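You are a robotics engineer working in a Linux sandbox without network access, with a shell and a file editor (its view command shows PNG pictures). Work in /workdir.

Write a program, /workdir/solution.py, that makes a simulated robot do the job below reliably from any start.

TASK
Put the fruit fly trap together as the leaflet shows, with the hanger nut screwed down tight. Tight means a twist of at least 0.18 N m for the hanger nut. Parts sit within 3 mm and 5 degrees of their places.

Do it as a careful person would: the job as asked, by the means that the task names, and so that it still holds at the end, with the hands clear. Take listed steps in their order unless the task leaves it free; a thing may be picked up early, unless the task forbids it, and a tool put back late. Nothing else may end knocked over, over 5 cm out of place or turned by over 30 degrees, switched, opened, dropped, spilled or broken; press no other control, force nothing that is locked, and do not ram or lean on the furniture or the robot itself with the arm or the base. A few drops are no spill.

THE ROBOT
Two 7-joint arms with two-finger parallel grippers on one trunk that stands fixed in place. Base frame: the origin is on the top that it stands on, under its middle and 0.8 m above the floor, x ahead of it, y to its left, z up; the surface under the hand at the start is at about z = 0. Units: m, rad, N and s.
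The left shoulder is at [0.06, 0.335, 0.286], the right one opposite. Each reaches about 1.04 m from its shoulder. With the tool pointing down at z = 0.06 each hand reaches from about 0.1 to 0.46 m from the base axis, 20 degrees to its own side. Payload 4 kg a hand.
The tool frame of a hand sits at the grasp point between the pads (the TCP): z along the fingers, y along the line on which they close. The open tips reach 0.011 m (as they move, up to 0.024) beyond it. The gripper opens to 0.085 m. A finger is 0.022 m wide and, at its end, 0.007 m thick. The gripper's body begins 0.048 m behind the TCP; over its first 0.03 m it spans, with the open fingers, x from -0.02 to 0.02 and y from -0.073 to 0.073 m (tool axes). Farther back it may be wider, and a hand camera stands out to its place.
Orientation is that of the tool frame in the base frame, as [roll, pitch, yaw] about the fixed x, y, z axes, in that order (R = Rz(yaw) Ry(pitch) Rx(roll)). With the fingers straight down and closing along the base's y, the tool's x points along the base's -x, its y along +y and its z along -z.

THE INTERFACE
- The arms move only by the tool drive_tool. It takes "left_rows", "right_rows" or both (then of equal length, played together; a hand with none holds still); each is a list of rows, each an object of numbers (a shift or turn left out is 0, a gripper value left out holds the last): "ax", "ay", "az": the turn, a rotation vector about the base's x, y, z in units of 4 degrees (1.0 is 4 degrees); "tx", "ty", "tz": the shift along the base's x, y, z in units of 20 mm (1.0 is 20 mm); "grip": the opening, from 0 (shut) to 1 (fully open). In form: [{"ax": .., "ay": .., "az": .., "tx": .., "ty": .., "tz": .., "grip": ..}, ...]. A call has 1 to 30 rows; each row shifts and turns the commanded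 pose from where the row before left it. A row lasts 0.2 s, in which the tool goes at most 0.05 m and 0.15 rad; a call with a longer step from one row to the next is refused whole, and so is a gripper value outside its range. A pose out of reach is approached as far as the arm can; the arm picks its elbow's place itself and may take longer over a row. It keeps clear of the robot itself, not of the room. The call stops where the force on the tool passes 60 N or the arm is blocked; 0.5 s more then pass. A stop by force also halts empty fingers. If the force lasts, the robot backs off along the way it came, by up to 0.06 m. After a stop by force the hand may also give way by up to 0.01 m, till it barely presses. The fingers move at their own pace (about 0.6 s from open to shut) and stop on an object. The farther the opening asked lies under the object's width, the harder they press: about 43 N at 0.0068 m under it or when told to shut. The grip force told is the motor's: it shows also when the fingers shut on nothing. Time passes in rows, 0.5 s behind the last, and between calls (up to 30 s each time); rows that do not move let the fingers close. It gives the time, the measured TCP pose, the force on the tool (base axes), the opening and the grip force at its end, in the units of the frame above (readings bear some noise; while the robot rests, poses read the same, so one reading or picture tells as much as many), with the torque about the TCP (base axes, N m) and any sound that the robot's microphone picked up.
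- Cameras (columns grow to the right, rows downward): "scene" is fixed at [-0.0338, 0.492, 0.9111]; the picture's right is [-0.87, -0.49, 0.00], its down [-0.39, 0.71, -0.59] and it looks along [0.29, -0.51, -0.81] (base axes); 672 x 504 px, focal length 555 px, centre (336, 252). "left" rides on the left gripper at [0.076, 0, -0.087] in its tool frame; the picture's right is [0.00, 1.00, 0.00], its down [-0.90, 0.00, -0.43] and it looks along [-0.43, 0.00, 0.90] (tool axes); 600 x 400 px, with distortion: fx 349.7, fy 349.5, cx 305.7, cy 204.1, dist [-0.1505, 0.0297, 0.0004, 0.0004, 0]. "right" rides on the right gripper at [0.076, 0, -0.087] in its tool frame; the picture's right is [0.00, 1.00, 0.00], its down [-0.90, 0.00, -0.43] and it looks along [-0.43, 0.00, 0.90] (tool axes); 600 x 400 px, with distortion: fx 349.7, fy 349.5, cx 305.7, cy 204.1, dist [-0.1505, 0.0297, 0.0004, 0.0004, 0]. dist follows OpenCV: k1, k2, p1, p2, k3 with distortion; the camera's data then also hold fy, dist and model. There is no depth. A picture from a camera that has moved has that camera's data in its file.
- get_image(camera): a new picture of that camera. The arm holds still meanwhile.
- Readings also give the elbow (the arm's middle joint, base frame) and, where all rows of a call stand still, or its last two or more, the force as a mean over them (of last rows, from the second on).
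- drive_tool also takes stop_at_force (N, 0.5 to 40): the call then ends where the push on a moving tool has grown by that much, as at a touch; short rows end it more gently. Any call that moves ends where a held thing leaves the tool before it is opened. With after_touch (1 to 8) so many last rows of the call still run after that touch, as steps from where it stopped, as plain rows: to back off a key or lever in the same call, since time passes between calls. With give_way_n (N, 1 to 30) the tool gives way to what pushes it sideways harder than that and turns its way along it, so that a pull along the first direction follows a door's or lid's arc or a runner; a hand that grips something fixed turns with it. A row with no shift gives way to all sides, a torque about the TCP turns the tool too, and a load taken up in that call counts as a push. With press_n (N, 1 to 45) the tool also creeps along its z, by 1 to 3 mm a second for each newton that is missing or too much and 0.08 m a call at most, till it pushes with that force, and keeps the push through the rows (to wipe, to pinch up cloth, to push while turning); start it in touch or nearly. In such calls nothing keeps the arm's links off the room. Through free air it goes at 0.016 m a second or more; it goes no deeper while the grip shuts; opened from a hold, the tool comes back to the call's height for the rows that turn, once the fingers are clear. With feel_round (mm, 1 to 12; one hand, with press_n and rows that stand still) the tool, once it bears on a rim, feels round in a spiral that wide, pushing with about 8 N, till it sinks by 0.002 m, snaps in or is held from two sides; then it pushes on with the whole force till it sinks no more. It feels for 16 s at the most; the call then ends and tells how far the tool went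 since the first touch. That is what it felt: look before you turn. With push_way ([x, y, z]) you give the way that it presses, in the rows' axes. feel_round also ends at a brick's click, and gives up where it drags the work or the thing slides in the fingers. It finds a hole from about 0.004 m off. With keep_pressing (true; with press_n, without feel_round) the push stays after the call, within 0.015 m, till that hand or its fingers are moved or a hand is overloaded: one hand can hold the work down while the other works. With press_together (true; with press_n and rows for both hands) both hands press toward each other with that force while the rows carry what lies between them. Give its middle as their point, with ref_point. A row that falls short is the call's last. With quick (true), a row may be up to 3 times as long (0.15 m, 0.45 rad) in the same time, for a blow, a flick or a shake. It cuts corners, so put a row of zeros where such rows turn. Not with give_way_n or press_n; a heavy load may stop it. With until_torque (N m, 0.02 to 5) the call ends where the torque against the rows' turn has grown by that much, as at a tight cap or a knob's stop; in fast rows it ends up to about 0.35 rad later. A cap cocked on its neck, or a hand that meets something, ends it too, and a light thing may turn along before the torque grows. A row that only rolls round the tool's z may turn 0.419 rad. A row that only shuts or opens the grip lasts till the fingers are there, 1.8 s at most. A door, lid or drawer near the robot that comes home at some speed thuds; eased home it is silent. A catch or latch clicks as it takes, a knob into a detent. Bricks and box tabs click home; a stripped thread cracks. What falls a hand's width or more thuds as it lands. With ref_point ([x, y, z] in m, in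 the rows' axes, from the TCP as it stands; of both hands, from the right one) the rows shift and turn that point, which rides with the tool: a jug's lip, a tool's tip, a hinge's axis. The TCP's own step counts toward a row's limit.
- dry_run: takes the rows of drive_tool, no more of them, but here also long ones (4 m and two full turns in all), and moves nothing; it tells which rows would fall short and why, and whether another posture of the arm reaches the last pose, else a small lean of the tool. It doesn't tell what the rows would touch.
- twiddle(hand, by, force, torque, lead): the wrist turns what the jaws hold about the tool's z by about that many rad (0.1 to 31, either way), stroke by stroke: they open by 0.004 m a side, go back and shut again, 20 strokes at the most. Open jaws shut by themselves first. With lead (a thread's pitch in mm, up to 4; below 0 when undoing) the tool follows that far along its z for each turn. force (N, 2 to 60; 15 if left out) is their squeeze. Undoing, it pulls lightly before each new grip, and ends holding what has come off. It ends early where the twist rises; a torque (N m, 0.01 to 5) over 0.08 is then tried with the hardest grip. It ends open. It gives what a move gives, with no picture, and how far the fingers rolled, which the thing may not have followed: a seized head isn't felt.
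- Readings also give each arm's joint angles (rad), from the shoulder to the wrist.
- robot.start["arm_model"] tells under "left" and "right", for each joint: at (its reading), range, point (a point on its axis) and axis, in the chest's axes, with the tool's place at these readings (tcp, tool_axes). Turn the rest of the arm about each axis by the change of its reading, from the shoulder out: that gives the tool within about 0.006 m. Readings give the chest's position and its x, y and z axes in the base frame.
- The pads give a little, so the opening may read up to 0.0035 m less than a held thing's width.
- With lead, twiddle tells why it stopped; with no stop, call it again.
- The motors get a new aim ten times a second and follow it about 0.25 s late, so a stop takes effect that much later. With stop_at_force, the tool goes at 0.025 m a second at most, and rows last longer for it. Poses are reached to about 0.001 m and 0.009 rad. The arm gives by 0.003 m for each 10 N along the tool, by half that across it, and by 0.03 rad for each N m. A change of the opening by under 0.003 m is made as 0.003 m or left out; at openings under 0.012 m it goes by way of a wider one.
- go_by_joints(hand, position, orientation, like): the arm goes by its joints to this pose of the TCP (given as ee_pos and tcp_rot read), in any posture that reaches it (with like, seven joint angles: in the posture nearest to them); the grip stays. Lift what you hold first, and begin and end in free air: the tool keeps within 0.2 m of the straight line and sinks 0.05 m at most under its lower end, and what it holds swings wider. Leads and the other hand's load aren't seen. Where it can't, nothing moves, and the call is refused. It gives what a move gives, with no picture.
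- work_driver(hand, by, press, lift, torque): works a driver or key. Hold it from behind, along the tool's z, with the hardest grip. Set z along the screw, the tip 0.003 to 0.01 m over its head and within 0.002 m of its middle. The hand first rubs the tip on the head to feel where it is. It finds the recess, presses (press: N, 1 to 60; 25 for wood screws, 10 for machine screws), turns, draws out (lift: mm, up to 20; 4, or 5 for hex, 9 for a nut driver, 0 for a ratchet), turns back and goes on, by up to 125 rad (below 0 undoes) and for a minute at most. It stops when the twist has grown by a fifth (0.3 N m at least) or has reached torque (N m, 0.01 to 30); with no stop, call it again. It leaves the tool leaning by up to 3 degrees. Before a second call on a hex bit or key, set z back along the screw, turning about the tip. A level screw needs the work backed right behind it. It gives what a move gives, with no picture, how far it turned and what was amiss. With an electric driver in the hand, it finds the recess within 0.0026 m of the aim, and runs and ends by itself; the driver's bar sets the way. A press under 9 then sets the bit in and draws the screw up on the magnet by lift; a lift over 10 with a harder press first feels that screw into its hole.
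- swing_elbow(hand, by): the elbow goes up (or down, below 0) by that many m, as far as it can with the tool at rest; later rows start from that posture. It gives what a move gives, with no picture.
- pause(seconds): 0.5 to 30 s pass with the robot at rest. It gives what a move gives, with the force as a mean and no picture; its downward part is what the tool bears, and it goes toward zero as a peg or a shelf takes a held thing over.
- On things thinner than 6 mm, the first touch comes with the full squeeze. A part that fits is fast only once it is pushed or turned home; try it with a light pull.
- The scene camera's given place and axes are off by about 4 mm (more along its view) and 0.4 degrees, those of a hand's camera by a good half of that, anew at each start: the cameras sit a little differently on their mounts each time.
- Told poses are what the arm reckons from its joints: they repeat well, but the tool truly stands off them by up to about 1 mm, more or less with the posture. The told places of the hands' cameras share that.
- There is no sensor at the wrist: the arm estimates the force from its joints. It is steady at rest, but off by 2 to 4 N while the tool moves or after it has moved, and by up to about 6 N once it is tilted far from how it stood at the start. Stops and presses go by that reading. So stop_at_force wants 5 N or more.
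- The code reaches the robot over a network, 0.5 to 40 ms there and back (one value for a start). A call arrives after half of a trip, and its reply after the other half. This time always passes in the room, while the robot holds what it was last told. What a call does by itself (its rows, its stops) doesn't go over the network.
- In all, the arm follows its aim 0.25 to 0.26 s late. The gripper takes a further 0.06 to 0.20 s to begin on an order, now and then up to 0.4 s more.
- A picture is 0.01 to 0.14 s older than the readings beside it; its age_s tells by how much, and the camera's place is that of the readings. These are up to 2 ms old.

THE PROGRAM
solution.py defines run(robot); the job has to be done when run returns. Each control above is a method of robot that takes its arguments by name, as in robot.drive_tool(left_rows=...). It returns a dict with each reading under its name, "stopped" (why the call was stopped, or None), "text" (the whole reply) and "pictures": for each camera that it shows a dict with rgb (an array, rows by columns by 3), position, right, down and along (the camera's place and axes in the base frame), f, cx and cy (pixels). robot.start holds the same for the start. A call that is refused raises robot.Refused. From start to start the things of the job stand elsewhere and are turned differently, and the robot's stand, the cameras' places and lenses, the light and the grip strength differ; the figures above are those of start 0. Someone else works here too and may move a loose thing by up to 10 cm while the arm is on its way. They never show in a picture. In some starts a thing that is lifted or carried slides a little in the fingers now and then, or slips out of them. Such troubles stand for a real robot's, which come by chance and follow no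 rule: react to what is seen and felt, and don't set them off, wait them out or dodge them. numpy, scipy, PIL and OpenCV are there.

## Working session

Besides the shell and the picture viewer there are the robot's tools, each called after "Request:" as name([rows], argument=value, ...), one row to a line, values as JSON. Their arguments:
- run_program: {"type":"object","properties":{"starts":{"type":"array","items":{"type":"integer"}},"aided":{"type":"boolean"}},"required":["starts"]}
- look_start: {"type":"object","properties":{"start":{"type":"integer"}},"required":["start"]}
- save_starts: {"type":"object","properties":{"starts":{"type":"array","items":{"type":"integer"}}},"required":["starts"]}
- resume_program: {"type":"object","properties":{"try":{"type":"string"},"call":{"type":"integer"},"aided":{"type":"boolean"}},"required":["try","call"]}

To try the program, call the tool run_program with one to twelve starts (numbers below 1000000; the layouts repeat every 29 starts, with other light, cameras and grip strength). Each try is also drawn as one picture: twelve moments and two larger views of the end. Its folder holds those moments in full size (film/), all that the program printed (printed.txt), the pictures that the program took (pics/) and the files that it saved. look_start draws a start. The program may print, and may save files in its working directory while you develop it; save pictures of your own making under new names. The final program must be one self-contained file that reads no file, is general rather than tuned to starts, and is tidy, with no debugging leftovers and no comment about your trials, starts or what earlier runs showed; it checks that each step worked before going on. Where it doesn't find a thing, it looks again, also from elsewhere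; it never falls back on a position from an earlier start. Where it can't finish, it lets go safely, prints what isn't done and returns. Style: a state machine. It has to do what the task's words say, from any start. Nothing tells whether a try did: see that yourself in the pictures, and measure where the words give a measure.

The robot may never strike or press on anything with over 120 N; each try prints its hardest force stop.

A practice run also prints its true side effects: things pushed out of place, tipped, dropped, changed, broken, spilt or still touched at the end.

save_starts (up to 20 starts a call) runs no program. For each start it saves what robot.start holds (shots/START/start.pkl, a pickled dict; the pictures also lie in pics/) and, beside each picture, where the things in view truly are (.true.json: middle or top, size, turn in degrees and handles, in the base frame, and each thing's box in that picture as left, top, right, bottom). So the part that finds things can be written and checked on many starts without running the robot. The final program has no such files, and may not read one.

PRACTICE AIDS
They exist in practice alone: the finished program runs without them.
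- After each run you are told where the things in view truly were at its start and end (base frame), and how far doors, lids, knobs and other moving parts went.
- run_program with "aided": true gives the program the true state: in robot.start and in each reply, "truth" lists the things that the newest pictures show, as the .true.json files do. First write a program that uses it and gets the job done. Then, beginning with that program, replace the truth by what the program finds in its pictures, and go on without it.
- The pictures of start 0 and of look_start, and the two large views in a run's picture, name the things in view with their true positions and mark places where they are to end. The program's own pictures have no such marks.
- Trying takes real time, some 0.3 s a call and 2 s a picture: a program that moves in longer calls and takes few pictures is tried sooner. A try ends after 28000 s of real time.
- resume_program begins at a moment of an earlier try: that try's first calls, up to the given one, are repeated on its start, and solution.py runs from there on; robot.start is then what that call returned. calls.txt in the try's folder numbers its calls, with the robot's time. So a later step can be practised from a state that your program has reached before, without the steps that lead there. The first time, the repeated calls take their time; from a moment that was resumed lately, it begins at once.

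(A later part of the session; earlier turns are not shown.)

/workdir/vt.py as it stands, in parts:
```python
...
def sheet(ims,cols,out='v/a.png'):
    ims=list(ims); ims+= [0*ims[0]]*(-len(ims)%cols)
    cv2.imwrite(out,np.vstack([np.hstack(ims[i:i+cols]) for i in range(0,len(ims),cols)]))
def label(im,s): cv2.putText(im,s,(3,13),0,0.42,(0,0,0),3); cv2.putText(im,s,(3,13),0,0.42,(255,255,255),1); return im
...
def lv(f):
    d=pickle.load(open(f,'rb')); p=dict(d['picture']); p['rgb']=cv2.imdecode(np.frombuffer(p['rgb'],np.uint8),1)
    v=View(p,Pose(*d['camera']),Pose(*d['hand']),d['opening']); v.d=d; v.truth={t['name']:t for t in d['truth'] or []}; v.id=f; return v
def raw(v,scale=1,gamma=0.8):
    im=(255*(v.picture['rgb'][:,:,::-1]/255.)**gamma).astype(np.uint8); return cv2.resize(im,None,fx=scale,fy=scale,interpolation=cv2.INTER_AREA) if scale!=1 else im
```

```bash
cd /workdir && cat vt.py && cat t12.py && cat t8.py && cat ed.py && cat mock.py
```

```text
import pickle,cv2,numpy as np,json,glob
from trap import *
CAM=Pose(np.array([0.076,0,-0.087]),np.column_stack([[0,1,0],[-0.9026,0,-0.4305],[-0.4305,0,0.9026]]))
def mkview(p,opening=0.085,err=np.zeros(6)):
    cam=Pose(np.array(p['position']),np.column_stack([p[k] for k in ('right','down','along')]))
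    return View(p,cam@Pose(err[:3],turn(err[3:])),cam@CAM.inverse(),opening)
def pv(f,opening=0.085,err=np.zeros(6)):
    r=pickle.load(open(f,'rb')); p=list(r['pictures'].values())[0]; v=mkview(p,opening,err); v.truth={t['name']:t for t in r.get('truth',[])}; v.cam=list(r['pictures'])[0]; return v
def overlay(v,shape,pose,size=440,gamma=0.7,box=None):
    pts,n,t=v.edges_of(shape,pose); px=v.project(pose.place(pts))
    allp=v.project(pose.place(np.vstack([shape.ring_points,[[0,0,shape.height]]]))) if box is None else box
    lo,hi=allp.min(0),allp.max(0); c=(lo+hi)/2; h=(hi-lo).max()/2+8; s=size/2/h
    M=np.array([[s,0,size/2-s*c[0]],[0,s,size/2-s*c[1]]])
    im=cv2.warpAffine((255*(v.picture['rgb'][:,:,::-1]/255.)**gamma).astype(np.uint8),M,(size,size),flags=cv2.INTER_CUBIC)
    for p,nn,tt in zip(px,n,t):
        q=M@np.r_[p,1]; cv2.circle(im,(int(q[0]*8),int(q[1]*8)),8,(0,255,255) if tt.any() else (255,255,0),-1,cv2.LINE_AA,3)
    return im
def sheet(ims,cols,out='v/a.png'):
    ims=list(ims); ims+= [0*ims[0]]*(-len(ims)%cols)
    cv2.imwrite(out,np.vstack([np.hstack(ims[i:i+cols]) for i in range(0,len(ims),cols)]))
def label(im,s): cv2.putText(im,s,(3,13),0,0.42,(0,0,0),3); cv2.putText(im,s,(3,13),0,0.42,(255,255,255),1); return im
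PT={'trap base':BASE,'strainer disc':STRAINER,'lure holder':HOLDER,'lure ring':RING,'trap sleeve':SLEEVE,'entry plate':PLATE,'rain shield':SHIELD,'hanger nut':NUT}
SH={k:p.shape for k,p in PT.items()}
def lv(f):
    d=pickle.load(open(f,'rb')); p=dict(d['picture']); p['rgb']=cv2.imdecode(np.frombuffer(p['rgb'],np.uint8),1)
    v=View(p,Pose(*d['camera']),Pose(*d['hand']),d['opening']); v.d=d; v.truth={t['name']:t for t in d['truth'] or []}; v.id=f; return v
def raw(v,scale=1,gamma=0.8):
    im=(255*(v.picture['rgb'][:,:,::-1]/255.)**gamma).astype(np.uint8); return cv2.resize(im,None,fx=scale,fy=scale,interpolation=cv2.INTER_AREA) if scale!=1 else im
from vt import *
import sys
# crops around the true place of a part
run,name=sys.argv[1:3]; ids=list(map(int,sys.argv[3:])); ims=[]
for i in ids:
    v=lv(f'runs/{run}/v{i:03d}.pkl'); t=v.truth.get(name)
    if not t: continue
    c=np.array(t['centre']); r=max(PT[name].shape.radius,PT[name].shape.height/2)*1.5
    px=v.project(c+np.array([[0,0,0]])); h=r*350/np.linalg.norm(c-v.camera.p); size=320; s=size/2/h
    M=np.array([[s,0,size/2-s*px[0,0]],[0,s,size/2-s*px[0,1]]])
    ims.append(label(cv2.warpAffine(raw(v),M,(size,size),flags=cv2.INTER_CUBIC),f'{i} {v.d["state"]}'))
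sheet(ims,4)
print(t)
from vt import *
import time,sys,types
def truth(s):
    T={}
    for f in glob.glob(f'shots/{s}/pics/*.true.json'): T.update({t['name']:t for t in json.load(open(f))['things']})
    return T
def world(s,rng):
    T=truth(s); st=pickle.load(open(f'shots/{s}/start.pkl','rb')); rb=types.SimpleNamespace(start=st)
    arms=[Arm(rb,'left'),Arm(rb,'right')]; b=Bench(); b.board=np.array((T.get('trap work board') or T.get('trap base') or {'centre':[.235,.005]})['centre'][:2])
    b.things['base']=(BASE.shape,Pose(np.r_[b.board,.015],np.eye(3)))
    for n,p in PT.items():
        if n in T and p is not BASE:
            t=T[n]; c=np.array(t['centre'])
            R=euler('ZYZ',rng.uniform(0,360),90,rng.uniform(0,180)) if t['tilt'] and p is NUT else euler('ZY',t['yaw']-90,90) if t['tilt']==90 else euler('ZY',180,t['tilt']) if t['tilt'] else np.eye(3)
            b.things[p.name]=(p.shape,Pose(c-R[:,2]*p.shape.height/2,R))
    return arms,b,Planner(arms,b)
def d(c): return f"{c.cost:.1f} {c.arm.name[0]} g{c.grip.lean if c.grip else ''} h{heading_of(c.hand.R):.0f}" if c.cost<np.inf else 'NONE'
if __name__=='__main__':
  for s in range(int(sys.argv[1]),int(sys.argv[2])):
    arms,b,P=world(s,np.random.default_rng(s)); o=f'{s}:'; t0=time.time()
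    for p in ORDER:
        if p.name not in b.things: continue
        pose=b.things[p.name][1]; o+=' | '+p.name.split()[-1][:3]
        for k in range(4):
            c=P.pickup(p,pose); o+=' '+d(c)
            if c.cost==np.inf: break
            if c.grip in p.grips and P.at_rod(c.arm,p,c.grip,c.held).cost<np.inf: break
            e=P.set_down(c.arm,p,c.grip,c.held)
            if e.cost==np.inf: o+=' NOSPOT'; break
            pose=e.hand@c.held; o+=f' >({pose.p[0]:.2f},{pose.p[1]:.2f},t{pose.tilt():.0f})'
        del b.things[p.name]
    print(o,f'{time.time()-t0:.0f}s',flush=True)
def sub(f,a,b):
    f='/workdir/'+f; s=open(f).read(); assert s.count(a)==1,(f,s.count(a),a); open(f,'w').write(s.replace(a,b))
def between(f,a,b,new):
    f='/workdir/'+f; s=open(f).read(); i=s.index(a); j=s.index(b,i) if b else len(s); open(f,'w').write(s[:i]+new+s[j:])
"""dev: kinematic stand-in for the robot; tests the state machine's logic. usage: mock.py start [event...]"""
import sys,os,importlib.util,types
from t8 import *
COL={'red':(200,60,55),'green':(70,130,80),'yellow':(210,180,40),'purple':(140,70,160),'black':(50,50,50),'steel':(190,190,190),'grid':(55,55,55),'clear':(0,0,0),'ground':(0,0,0)}
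COLS=np.array([COL[m] for m in MATERIALS],float)
def cloud(sh):
    P=[]
    for r0,z0,r1,z1 in zip(sh.r0,sh.z0,sh.r1,sh.z1):
        s=np.linspace(0,1,int(np.hypot(r1-r0,z1-z0)/.001)+2)[:,None]; a=np.linspace(0,2*np.pi,120); r=r0+s*(r1-r0)
        P.append(np.stack([r*np.cos(a),r*np.sin(a),z0+s*(z1-z0)+0*a],-1).reshape(-1,3))
    if sh.eye:
        a,b=np.meshgrid(np.linspace(0,6.28,60),np.linspace(0,6.28,12)); r=.0085+.0023*np.cos(b)
        P.append(np.stack([r*np.cos(a),.0023*np.sin(b),.026+r*np.sin(a)],-1).reshape(-1,3))
    return np.vstack(P)
CL={p.name:cloud(p.shape) for p in ORDER}; BY={p.name:p for p in (BASE,)+ORDER}; TN={'base':'trap base','sleeve':'trap sleeve'}
class Refused(Exception): pass
class Mock:
    Refused=Refused
    def __init__(s,n,events):
        s.rng=np.random.default_rng(n); s.arms,s.b,_=world(n%29,s.rng); s.start=pickle.load(open(f'shots/{n%29}/start.pkl','rb')); s.events=events
        s.P={k:v[1] for k,v in s.b.things.items()}
        for p,xy in ((NUT,(.03,.35)),(RING,(-.08,-.33)),(HOLDER,(.045,-.343)),(STRAINER,(0,-.25)),(SHIELD,(.01,.263))):
            if p.name not in s.P: s.P[p.name]=resting(p.shape,euler('ZYZ',40,90*(p is NUT),20),s.b.board+xy,.015)
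        s.A={a.name:a for a in s.arms}; s.op={h:.085 for h in s.A}; s.held={}; s.t=0; s.on=set(); s.turns=0; s.tz=0; s.count={}
        s.err={h:Pose(s.rng.normal(size=3)*.0022,turn(s.rng.normal(size=3)*.004)) for h in s.A}
        l=s.start['pictures']['left']; s.rays={}
    def reply(s,stopped=None,**k):
        r=dict(t=s.t,stopped=stopped,text='',**k)
        for h,a in s.A.items(): r.update({h+'_ee_pos':a.pose.p.round(4).tolist(),h+'_tcp_rot':Rotation.from_matrix(a.pose.R).as_euler('xyz').tolist(),h+'_joint angles':a.joints.tolist(),h+'_opening':round(s.op[h],4),h+'_contact_force':[0,0,0],h+'_torque':[0,0,round(s.tz+s.rng.normal()*.08,2)]})
        return r
    def fire(s,kind,name):
        k=f'{kind}:{name.split()[-1]}'; s.count[k]=s.count.get(k,0)+1; return f'{k}:{s.count[k]}' in s.events
    def drop(s,name,tilt=0):
        p=BY[name]; c=s.P[name].p+np.r_[s.rng.normal(size=2)*.01,0]; s.P[name]=resting(p.shape,euler('ZYZ',30,tilt,0),c,s.b.level(c)); print('** dropped',name,c.round(3))
    def free(s,h,pose):
        if h not in s.held: return True
        name,rel=s.held[h]; p=BY[name]; q=pose@rel; B=s.P['base']; e=np.linalg.norm((q.p-B.p)[:2]); z=q.p[2]-B.p[2]; seat=p.seat+(max(.007-s.turns/360*.00125,0) if p is NUT else 0)
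        if z>.157: s.on.discard(name)
        elif p is SLEEVE and e<.03:
            if z<(seat if e<.0018 else .0355): return False
            if z<.035: s.on.add(name)
        elif name in s.on: return z>=seat-1e-4
        elif e<.0015: s.on.add(name); print('** threaded',name,'e %.2f'%(e*1e3))
        elif e<p.shape.radius: print('** miss',name,'e %.2f'%(e*1e3)); return False
        return q.place(p.shape.ring_points)[:,2].min()>s.b.level(q.p)-3e-4
    def put(s,h,pose):
        a=s.A[h]; old=a.pose; a.pose=pose
        if h in s.held:
            name,rel=s.held[h]; s.P[name]=pose@rel
            if name==NUT.name and name in s.on: s.turns+=wrapped(heading_of(old.R)-heading_of(pose.R))
    def drive_tool(s,left_rows=None,right_rows=None,**o):
        h='left' if left_rows else 'right'; rows=left_rows or right_rows; a=s.A[h]; assert 1<=len(rows)<=30; s.t+=.5; s.tz=0
        for r in rows:
            d=np.array([r.get(k,0) for k in ('tx','ty','tz')])*.02; w=np.radians([r.get(k,0)*4 for k in ('ax','ay','az')])
            assert np.linalg.norm(d)<=.0501 and (np.linalg.norm(w)<=.1501 or (abs(unit(w)@a.pose.R[:,2])>.999 and not d.any())),r
            s.t+=max(.2,np.linalg.norm(d)/.025*('stop_at_force' in o)); n=int(np.linalg.norm(d)/.0004)+1 if d[2]<0 else 1
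            for i in range(n):
                q=Pose(a.pose.p+d/n,turn(w/n)@a.pose.R)
                if d[2]<0 and not s.free(h,q): return s.reply('stopped: force'+('' if 'stop_at_force' in o else ' 60 N!!'))
                if d[2]>0: s.free(h,q)
                s.put(h,q)
            if w.any(): a.joints=a.chain.solve(stacked([a.pose]),a.joints[None])[0][0]
            if 'press_n' in o:
                while s.free(h,a.pose.shifted(-1e-4*UP)) and h in s.held: s.put(h,a.pose.shifted(-1e-4*UP))
                s.tz=min(max(s.turns-2016,0)*.011,.022*o['press_n'])
                if s.tz>o.get('until_torque',9): return s.reply('stopped: torque')
            if 'grip' in r: s.grip(h,r['grip']*.085); s.t+=.5
            if h in s.held and d[2]>0:
                name=s.held[h][0]
                if s.fire('slip',name): del s.held[h]; s.op[h]=0; s.drop(name,90*(BY[name] in (NUT,RING))); return s.reply('stopped: left the tool')
                if s.fire('slide',name): s.held[h]=(name,Pose(np.array([.002,0,.003]),euler('y',5))@s.held[h][1]); print('** slid')
        j,st=a.chain.solve(stacked([a.pose]),a.joints[None]); a.joints=j[0]
        if st[0]==np.inf: print('** unreachable by rows',h,a.pose.p.round(3),a.joints.round(2))
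        if 'stop_at_force' in o and h not in s.held:
            name=min(CL,key=lambda k:np.linalg.norm(s.P[k].p-a.pose.p))
            if s.fire('late',name): s.shove(name)
        return s.reply()
    def shove(s,name):
        s.b.things={k:(BY[k].shape,v) for k,v in s.P.items()}
        for i in range(999):
            d=np.r_[euler('z',s.rng.uniform(0,360))[:2,0]*s.rng.uniform(.04,.1),0]; c=s.P[name].p+d
            if (abs(c[:2]-s.b.board)<BOARD_HALF-.03).all() and s.b.room(c[None],BY[name].shape.radius,(name,*s.on))>.01: break
        for k in [name]+list(s.on)*(name=='base'): s.P[k]=s.P[k].shifted(d)
        if name!='base': s.P[name]=resting(BY[name].shape,s.P[name].R,s.P[name].at(BY[name].shape.height/2),.015)
        print('** moved',name,d.round(3))
    def grip(s,h,w):
        a=s.A[h]
        if h in s.held and w>s.op[h]:
            name,_=s.held.pop(h); p=BY[name]; B=s.P['base']
            if name in s.on: s.P[name]=Pose(B.at(p.seat+(max(.007-s.turns/360*.00125,0) if p is NUT else 0)),euler('z',math.degrees(math.atan2(s.P[name].R[1,0],s.P[name].R[0,0]))))
            elif s.P[name].place(p.shape.ring_points)[:,2].min()>.019: s.drop(name)
        elif w<s.op[h]:
            for name,c in CL.items():
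                q=(a.pose.inverse()@s.P[name]).place(c); tip=fingertip(.02); q=q[(abs(q[:,0])<.011)&(q[:,2]<tip)&(q[:,2]>tip-.037)&(abs(q[:,1])<s.op[h]/2+.002)]
                if len(q) and np.ptp(q[:,1])>w:
                    w=np.ptp(q[:,1]); rel=(a.pose.inverse()@s.P[name]).shifted(np.array([0,-(q[:,1].min()+q[:,1].max())/2,0])); s.held[h]=(name,rel); s.P[name]=a.pose@rel; break
        s.op[h]=w
    def go_by_joints(s,hand,position,orientation,like):
        a=s.A[hand]; q=Pose(np.array(position),Rotation.from_euler('xyz',orientation).as_matrix()); j,st=a.chain.solve(stacked([q]),np.array([like]))
        if st[0]==np.inf: raise Refused('out of reach')
        T=a.chain.forward(a.joints+np.linspace(0,1,15)[:,None]*(j[0]-a.joints))[0]; balls=hand_balls(.085); room=s.b.room(T.place(balls[:,:3]),balls[:,3],tuple(CL)).min()
        if room<.005 or T.p[:,2].min()<.245: print('** swing',hand,'room %.3f low %.3f'%(room,T.p[:,2].min()),a.joints.round(1),j[0].round(1))
        s.t+=.5+np.abs(j[0]-a.joints).max()/.35; a.joints=j[0]; s.put(hand,q)
        name=min(s.P,key=lambda k:np.linalg.norm((s.P[k].p-q.p)[:2]) if k not in s.on and k!=s.held.get(hand,[0])[0] else 9)
        if s.fire('move',name): s.shove(name)
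        return s.reply()
    def get_image(s,camera):
        a=s.A[camera]; p=dict(s.start['pictures'][camera]); told=a.pose@a.mount; cam=told@s.err[camera]; v=Sight(p,cam,a.pose,.085)
        if camera not in s.rays:
            g=np.stack(np.meshgrid(np.arange(600.),np.arange(400.)),-1).reshape(-1,1,2); K=np.array([[v.focal[0],0,v.centre[0]],[0,v.focal[1],v.centre[1]],[0,0,1]])
            s.rays[camera]=unit(np.c_[cv2.undistortPoints(g,K,v.lens).reshape(-1,2),np.ones(len(g))]).reshape(400,600,3)
        rays=s.rays[camera]@cam.R.T; depth=np.full((400,600),9.); g=cam.p+rays*((.015-cam.p[2])/np.minimum(rays[...,2:],-.01))
        im=np.where(s.b.level(g)[...,None]>0,np.array([140.,140,130]),np.array([230.,225,215]))
        for name,pose in s.P.items():
            sh=BY[name].shape; w=pose.place(sh.ring_points)
            if (((w-cam.p)@cam.R)[:,2]<.02).any(): continue
            px=v.project(w); lo=np.clip(px.min(0)-3,0,(600,400)).astype(int); hi=np.clip(px.max(0)+3,0,(600,400)).astype(int); box=np.s_[lo[1]:hi[1],lo[0]:hi[0]]
            if (hi-lo).min()<1 or name=='sleeve': continue
            R=rays[box].reshape(-1,3)@pose.R; dd,ii=map(np.concatenate,zip(*[sh._hits((cam.p-pose.p)@pose.R,c,True) for c in np.array_split(R,len(R)//8000+1)])); dd=dd.reshape(depth[box].shape); ii=ii.reshape(dd.shape)
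            m=dd<depth[box]; depth[box][m]=dd[m]; im[box][m]=COLS[sh.material[ii[m]]]*(.65+.35*np.abs(np.cos(sh.slope[ii[m]])))[:,None]
        im=im.astype(np.uint8)
        def line(w,col,th):
            px=v.project(w); ok=(np.linalg.norm(w-cam.p,axis=1)<sample(depth.astype(np.float32),px)+.003)&(((w-cam.p)@cam.R)[:,2]>.3*np.linalg.norm(w-cam.p,axis=1))
            for i in np.flatnonzero(ok[1:]&ok[:-1]): cv2.line(im,*(tuple((q*16).astype(int).tolist()) for q in px[i:i+2]),col,th,cv2.LINE_AA,4)
        t=np.linspace(0,6.29,90)
        for z in (0,.068):
            w=s.P['sleeve'].place(np.c_[.0431*np.cos(t),.0431*np.sin(t),z+0*t]); line(w,(185,190,185),max(int(.0026*350/np.linalg.norm(w.mean(0)-cam.p)-.5),1))
        w=s.P[NUT.name].place(np.c_[.0085*np.cos(t),0*t,.026+.0085*np.sin(t)]); line(w,(30,30,30),max(int(.0046*350/np.linalg.norm(w.mean(0)-cam.p)-.5),1))
        p.update(rgb=np.clip(cv2.GaussianBlur(im,(0,0),.8)+s.rng.normal(size=im.shape)*2,0,255).astype(np.uint8),position=told.p,right=told.R[:,0],down=told.R[:,1],along=told.R[:,2])
        return s.reply(pictures={camera:p},truth=[dict(name=TN.get(k,k),centre=q.at(BY[k].shape.height/2),tilt=round(q.tilt())) for k,q in s.P.items()])
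if __name__=='__main__':
    n=int(sys.argv[1]); m=Mock(n,sys.argv[2:]); spec=importlib.util.spec_from_file_location('sol','/workdir/solution.py'); os.makedirs(f'mk/{n}',exist_ok=True); os.chdir(f'mk/{n}')
    sol=importlib.util.module_from_spec(spec); spec.loader.exec_module(sol); sol.run(m); print(n,'t %.0f'%m.t,'on',len(m.on),'turns %.0f'%m.turns,'pics',sol._D['pic'],'calls',sol._D['n'],'cpu %.0f'%time.process_time())
```

```bash
cd /workdir && export OMP_NUM_THREADS=1 && cat > t13.py <<'E'
from vt import *
import sys
ims=[]
for a in sys.argv[1:]:
    r,i=a.split(':'); v=lv(f'runs/{r}/v{int(i):03d}.pkl'); ims.append(label(raw(v),f'{r} {i} {v.d["state"]} {v.d["part"]}'))
sheet(ims,2)
E
python3 t13.py 027_start2:79 027_start2:88 027_start2:84 027_start18:82 027_start18:86 027_start14:36
```

```text
(no output)
```

View /workdir/v/a.png

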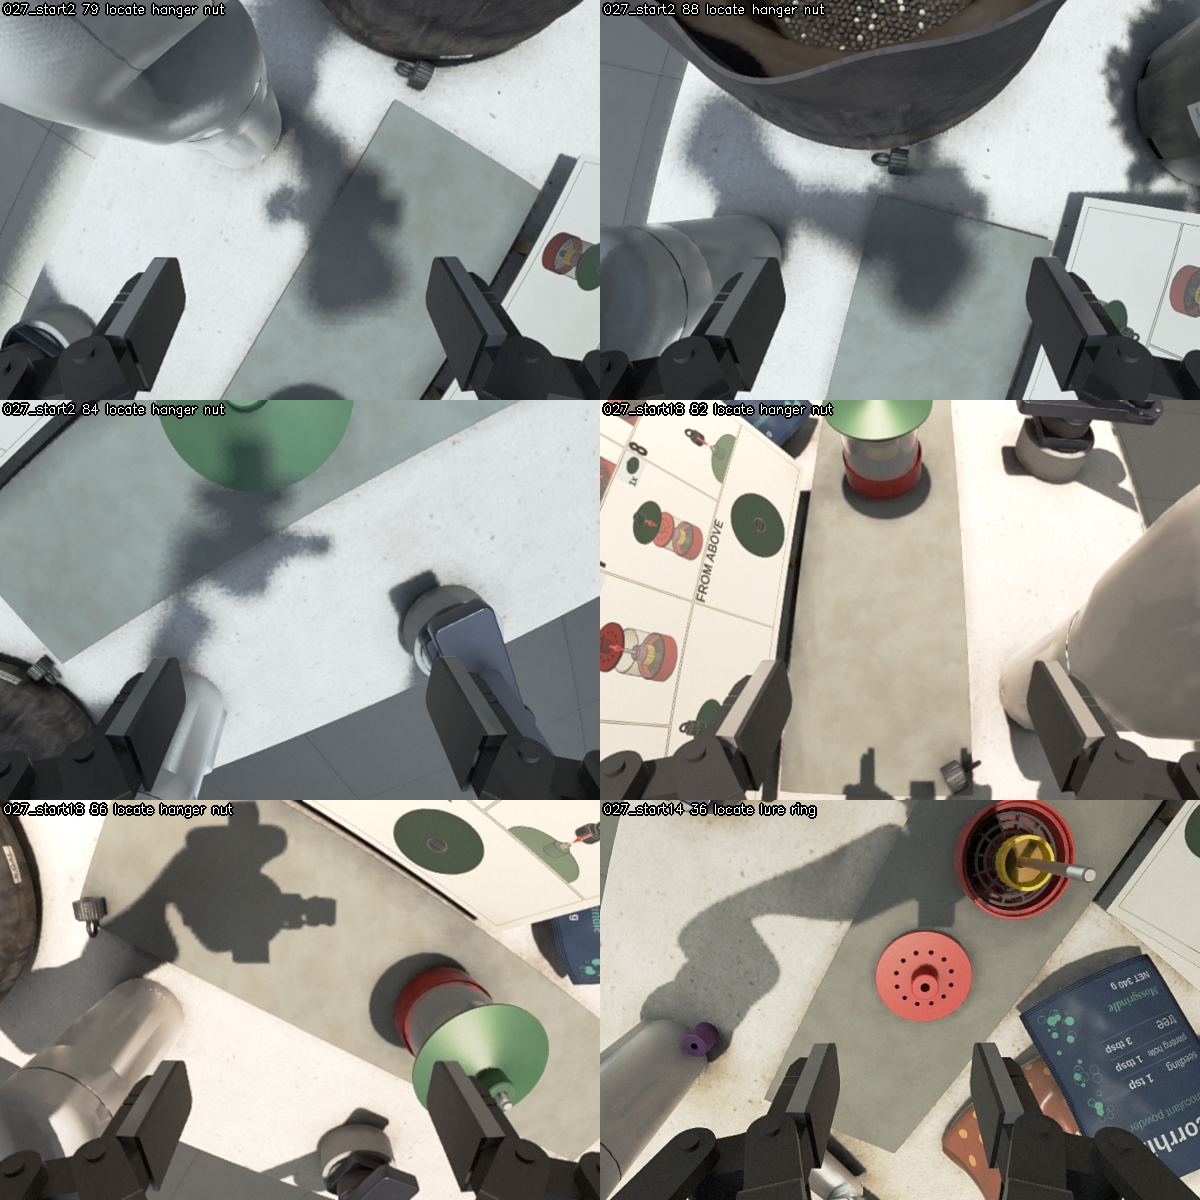

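```bash
cd /workdir && echo ---7; awk '/STATE approach lure holder/{f=1} /STATE align lure holder/{f=0} f' runs/027_start7/log.txt | cut -c1-190 | head -70; echo ---18;  awk '/STATE approach lure holder/{f=1} /STATE align lure holder/{f=0} f' runs/027_start18/log.txt | cut -c1-190 | head -50; grep -B8 "ring, inspect" runs/027_start18/log.txt | cut -c1-190
```

```text
---7
[ 90   173] STATE approach lure holder right 37 cost 0.6 cpu 29 real 265 board [284.8, 56.3]
[ 91   180]    go_by r   [100.2, -740.3, 379.6] h-0 F [-0.4, 0.1, 0.8] Tz 0.09 op 0.0395 
[ 93   189]    go_by l   [137.7, 217.2, 372.4] h7 F [0.3, 0.7, -1.6] Tz 0.14 op 0.0851 
[ 94   193]    go_by l   [174.2, -305.9, 265.2] h13 F [1.0, 1.4, -1.3] Tz -0.06 op 0.0851 
[ 96   194] PRINT lure holder, approach: the left arm fell short of its goal
[ 96   194] STATE recover lure holder left -35 cost 6.6 cpu 29 real 283 board 
[ 98   196] STATE locate lure holder left -35 cost 6.6 cpu 29 real 285 board 
[ 99   198]    go_by l   [216.8, -276.0, 264.6] h45 F [-1.9, -0.2, 0.0] Tz 0.05 op 0.0851 
[101   199]   search [22] lure holder sup 0.73 [179.8, -307.0, 16.8] t38 ERR [-1.2, -1.0, -4.2] tilt 38/38
[101   199] STATE approach lure holder left  cost 0.7 cpu 30 real 288 board [284.8, 56.3]
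[102   202]    go_by l   [176.7, -304.7, 265.3] h12 F [-1.0, 1.1, -1.0] Tz -0.07 op 0.0851 
[104   203] PRINT lure holder, approach: the left arm fell short of its goal
[104   203] STATE recover lure holder left -35 cost 8.8 cpu 30 real 293 board 
[106   205] STATE locate lure holder left -35 cost 8.8 cpu 30 real 294 board 
[107   216]    go_by l   [269.3, -164.3, 265.3] h-120 F [-1.2, -1.9, -0.3] Tz 0.24 op 0.0851 
[109   217]   search [23] lure holder sup 0.74 [178.9, -308.6, 16.1] t40 ERR [-2.1, -2.6, -4.9] tilt 40/38
[109   217] STATE approach lure holder left  cost 0.5 cpu 30 real 306 board [284.8, 56.3]
[110   220]    go_by l   [183.5, -305.2, 265.5] h-168 F [0.0, -0.4, 0.0] Tz 0.14 op 0.0851 
[113   224]    drive l  grip [183.9, -304.6, 132.6] h-168 F [-1.2, -1.2, -1.6] Tz -0.04 op 0.0851 
[117   226]   search [24, 25] lure ring sup 0.66 [242.5, -288.2, 30.7] t0 ERR [-0.5, -0.2, -0.3] tilt 0/0
[117   226]   search [24, 25] lure holder sup 0.76 [180.4, -306.2, 18.9] t38 ERR [-0.6, -0.2, -2.1] tilt 38/38
[117   226] STATE grasp lure holder left 70 cost 9.1 cpu 32 real 316 board 
[118   228]    drive l  grip [183.9, -255.1, 151.7] h-168 F [0.6, -1.4, -1.1] Tz -0.15 op 0.0605 
[120   234]    drive l {'stop_at_force': 6}  [185.0, -302.5, 34.8] h-169 F [-0.2, -0.7, -0.2] Tz 0.11 op 0.0605 
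[121   234]   fit grasp [26] lure holder sup 0.04 [186.3, -307.0, 11.0] d [-0.3, -0.7, -0.0] t38.1 ERR [68.1, -51.9, 8.9] tilt 38/0 
[121   234] PRINT lure holder, grasp: it is not between the fingers
[121   234] STATE recover lure holder left 70 cost 9.1 cpu 32 real 324 board 
[123   235]    drive l  grip [185.2, -302.6, 35.1] h-169 F [-0.2, -0.7, -0.2] Tz 0.12 op 0.0605 
[124   238] STATE approach lure holder left 70 cost 9.1 cpu 32 real 328 board [284.8, 56.3]
[125   243]    go_by l   [142.6, 219.6, 322.2] h-88 F [-0.8, -0.4, -0.8] Tz 0.09 op 0.0605 
[126   247]    go_by l   [100.0, 740.4, 380.3] h-0 F [-0.2, -0.6, -0.3] Tz 0.12 op 0.0605 
[128   253]    go_by r   [186.0, -306.7, 265.1] h179 F [0.8, 0.2, 2.5] Tz 0.1 op 0.0395 
[131   256]    drive r  grip [185.6, -306.4, 134.6] h179 F [-0.2, -0.5, 1.7] Tz -0.02 op 0.0851 
[135   259]   search [27, 28] lure ring sup 0.60 [242.2, -287.9, 31.0] t0 ERR [-0.8, 0.1, -0.0] tilt 0/0
[135   259]   search [27, 28] lure holder sup 0.72 [110.6, -254.5, 10.0] t0 ERR [-1.4, 0.5, 0.0] tilt 0/0
[137   265]    go_by r   [116.1, -248.5, 265.2] h-135 F [1.2, -0.3, -0.1] Tz 0.06 op 0.0851 
[140   268]    drive r  grip [115.8, -249.0, 126.4] h-135 F [-0.1, 0.4, 0.5] Tz 0.07 op 0.0851 
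[144   270]   search [29, 30] lure ring sup 0.37 [242.7, -288.7, 30.9] t0 ERR [-0.3, -0.7, -0.1] tilt 0/0
[144   270]   search [29, 30] lure holder sup 0.74 [110.5, -255.1, 10.0] t0 ERR [-1.5, -0.1, -0.0] tilt 0/0
[144   270] STATE grasp lure holder right 37 cost 1.9 cpu 36 real 361 board 
[145   272]    drive r  grip [165.9, -249.2, 146.5] h-135 F [0.1, -0.6, -0.3] Tz 0.01 op 0.0605 
[147   278]    drive r {'stop_at_force': 6}  [115.8, -250.0, 26.8] h-135 F [0.0, -1.5, 1.9] Tz -0.02 op 0.0605 
[148   278]   fit grasp [31] lure holder sup 0.77 [110.5, -255.1, 0.1] d [0.0, 0.0, 0.1] t0.3 ERR [-1.5, -0.1, 0.1] tilt 0/0 
[149   280]    drive r  grip [115.9, -250.0, 26.9] h-135 F [0.0, -1.6, 1.9] Tz -0.02 op 0.042 
---18
[ 89   197] STATE approach lure holder right 37 cost 0.5 cpu 23 real 271 board [233.9, 56.0]
[ 90   202]    go_by r   [213.5, -291.6, 322.7] h76 F [2.3, -1.2, -0.6] Tz 0.17 op 0.04 
[ 91   206]    go_by r   [100.0, -740.2, 380.0] h0 F [0.3, -0.9, 0.1] Tz 0.14 op 0.04 
[ 93   215]    go_by l   [112.7, 239.8, 423.1] h7 F [1.4, -0.3, 1.5] Tz -0.11 op 0.0853 
[ 94   215] REFUSED go_by_joints it found no way there; nothing moved
[ 97   220] PRINT lure holder, approach: the left arm fell short of its goal
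[ 97   220] STATE recover lure holder left -35 cost 6.3 cpu 24 real 291 board 
[ 98   221] STATE locate lure holder left -35 cost 6.3 cpu 24 real 292 board 
[ 99   224]    go_by l   [176.1, -250.4, 264.6] h15 F [2.2, 0.0, -0.4] Tz -0.03 op 0.0853 
[101   225]   search [22] lure holder sup 0.66 [127.3, -262.7, 12.9] t36 ERR [-2.7, -0.7, -7.1] tilt 36/35
[101   225] STATE approach lure holder left  cost 0.4 cpu 24 real 297 board [233.9, 56.0]
[102   228]    go_by l   [123.6, -258.2, 265.3] h23 F [1.8, 0.0, 2.3] Tz -0.14 op 0.0853 
[105   231]    drive l  grip [124.1, -258.2, 130.7] h23 F [2.6, 0.7, 1.0] Tz -0.26 op 0.0853 
[109   233]   search [23, 24] lure ring sup 0.71 [220.2, -278.2, 30.9] t0 ERR [-0.8, -0.2, -0.1] tilt 0/0
[109   233]   search [23, 24] lure holder sup 0.79 [128.2, -262.2, 17.9] t34 ERR [-1.8, -0.2, -2.1] tilt 34/35
[109   233] STATE grasp lure holder left -35 cost 8.9 cpu 26 real 307 board 
[110   235]    drive l  grip [173.9, -258.1, 150.8] h23 F [1.6, -1.4, 1.3] Tz -0.15 op 0.0603 
[112   241]    drive l {'stop_at_force': 6}  [125.8, -259.7, 36.6] h13 F [2.0, 1.0, 1.0] Tz -0.12 op 0.0603 
[113   241]   fit grasp [25] lure holder sup 0.68 [133.7, -262.1, 10.8] d [-0.1, 0.0, 1.2] t34.4 ERR [-1.9, -0.1, -0.9] tilt 34/35 
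[114   243]    drive l  grip [125.8, -259.8, 36.8] h13 F [1.7, 0.9, 1.8] Tz -0.11 op 0.0416 
[115   244] STATE set_down lure holder left -35 cost 8.9 cpu 26 real 319 board 
[116   244]   fit measure_held [26] lure holder sup 0.80 [133.1, -262.9, 40.4] d [-0.9, -0.5, 0.8] t33.2 ERR [-2.4, -0.9, -1.3] tilt 33/34 
[116   244]   fit measure_held [26] lure holder sup 0.80 [133.1, -262.9, 40.3] d [-0.2, -0.3, 0.3] t33.3 ERR [-2.4, -0.9, -1.4] tilt 33/34 
[118   252]    go_by l   [191.3, -189.0, 264.8] h30 F [2.1, 0.7, 0.4] Tz -0.16 op 0.0416 
[121   255]   fit measure_held [27] lure holder sup 0.81 [183.0, -194.2, 114.2] d [-1.0, 0.1, -0.5] t0.6 ERR [-2.9, -1.2, -0.8] tilt 1/1 
[121   255]   fit measure_held [27] lure holder sup 0.81 [183.0, -194.2, 114.3] d [-0.6, -0.6, -0.5] t0.6 ERR [-2.9, -1.2, -0.7] tilt 1/1 
[123   260]    drive l {'stop_at_force': 6}  [191.9, -189.3, 49.6] h30 F [4.0, 1.4, 2.0] Tz -0.11 op 0.0416 
[124   262]    drive l {'stop_at_force': 6}  [192.6, -189.6, 40.8] h30 F [3.6, 1.4, 1.7] Tz -0.12 op 0.0416 stopped in row 7 (left hand): the force on the tool changed by as much as was aske
[125   263]    drive l  grip [192.6, -189.5, 40.6] h30 F [3.7, 1.4, 1.5] Tz -0.13 op 0.0603 
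[126   265] STATE approach lure holder left -35 cost 1.5 cpu 30 real 356 board [233.9, 56.0]
[128   270]    go_by l   [175.4, -149.3, 258.4] h15 F [3.6, 1.4, 0.5] Tz -0.11 op 0.0603 
[129   272]    go_by l   [175.2, -194.3, 264.4] h-1 F [1.0, -0.6, 0.6] Tz -0.02 op 0.0603 
[132   276]    drive l  grip [176.0, -194.2, 141.6] h-1 F [0.8, -1.4, 1.1] Tz -0.03 op 0.0853 
[136   278]   search [28, 29] entry plate sup 0.89 [233.8, -75.5, 31.4] t0 ERR [-1.2, -0.5, 0.4] tilt 0/0
[136   278]   search [28, 29] lure ring sup 0.60 [219.8, -278.5, 30.7] t0 ERR [-1.2, -0.5, -0.3] tilt 0/0
[136   278]   search [28, 29] lure holder sup 0.59 [186.0, -192.7, 25.0] t0 ERR [-1.0, 0.3, 0.0] tilt 0/0
[136   278] STATE grasp lure holder left 37 cost 1.0 cpu 32 real 371 board 
[137   281]    drive l  grip [225.8, -193.5, 161.7] h-1 F [-1.3, -1.1, 1.3] Tz -0.05 op 0.0603 
[139   287]    drive l {'stop_at_force': 6}  [178.3, -192.0, 41.7] h-0 F [1.7, -2.2, 1.5] Tz 0.07 op 0.0603 
[140   287]   fit grasp [30] lure holder sup 0.58 [186.1, -193.3, 15.2] d [0.1, -0.5, 0.2] t0.0 ERR [-0.9, -0.3, 0.2] tilt 0/0 
[141   288]    drive l  grip [178.3, -192.0, 41.9] h-0 F [1.8, -1.9, 1.6] Tz 0.05 op 0.0411 
[197   383]    go_by l   [329.1, -48.6, 265.1] h-150 F [2.7, 1.2, 2.8] Tz -0.14 op 0.0484 
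[201   386]   fit find_trap [42, 43] base sup 0.56 [235.1, 53.2, 15.2] d [0.2, -0.4, 0.2] t0.0 ERR [0.1, -0.8, -0.3] tilt 0/0 
[201   386]   fit find_trap [42, 43] base sup 0.56 [235.1, 53.2, 15.2] d [0.2, -0.4, 0.2] t0.0 ERR [0.1, -0.8, -0.3] tilt 0/0 
[201   386]   fit find_trap [42, 43] base sup 0.59 [235.1, 53.2, 15.2] d [0.2, -0.5, 0.2] t0.0 ERR [0.1, -0.8, -0.3] tilt 0/0 
[201   386]   fit find_trap [42, 43] base sup 0.59 [235.1, 53.2, 15.2] d [0.2, -0.5, 0.2] t0.0 ERR [0.1, -0.8, -0.3] tilt 0/0 
[201   386]   fit on_the_rod [42, 43] lure ring sup 0.55 [233.3, 55.5, 58.2] d [-1.8, 2.3, 0.2] t5.1 ERR [-1.9, 1.2, 0.1] tilt 5/0 
[201   386]   fit on_the_rod [42, 43] lure ring sup 0.56 [233.3, 55.6, 58.3] d [-1.8, 2.4, -5.7] t5.4 ERR [-2.0, 1.3, 0.3] tilt 5/0 
[201   386]   fit on_the_rod [42, 43] lure ring sup 0.45 [235.2, 52.0, 70.5] d [0.1, -1.1, 0.5] t4.3 ERR [-1.1, 0.2, 12.5] tilt 4/0 
[201   386] PRINT lure ring, inspect: it sits 3.1 mm and 5 degrees off its seat
```

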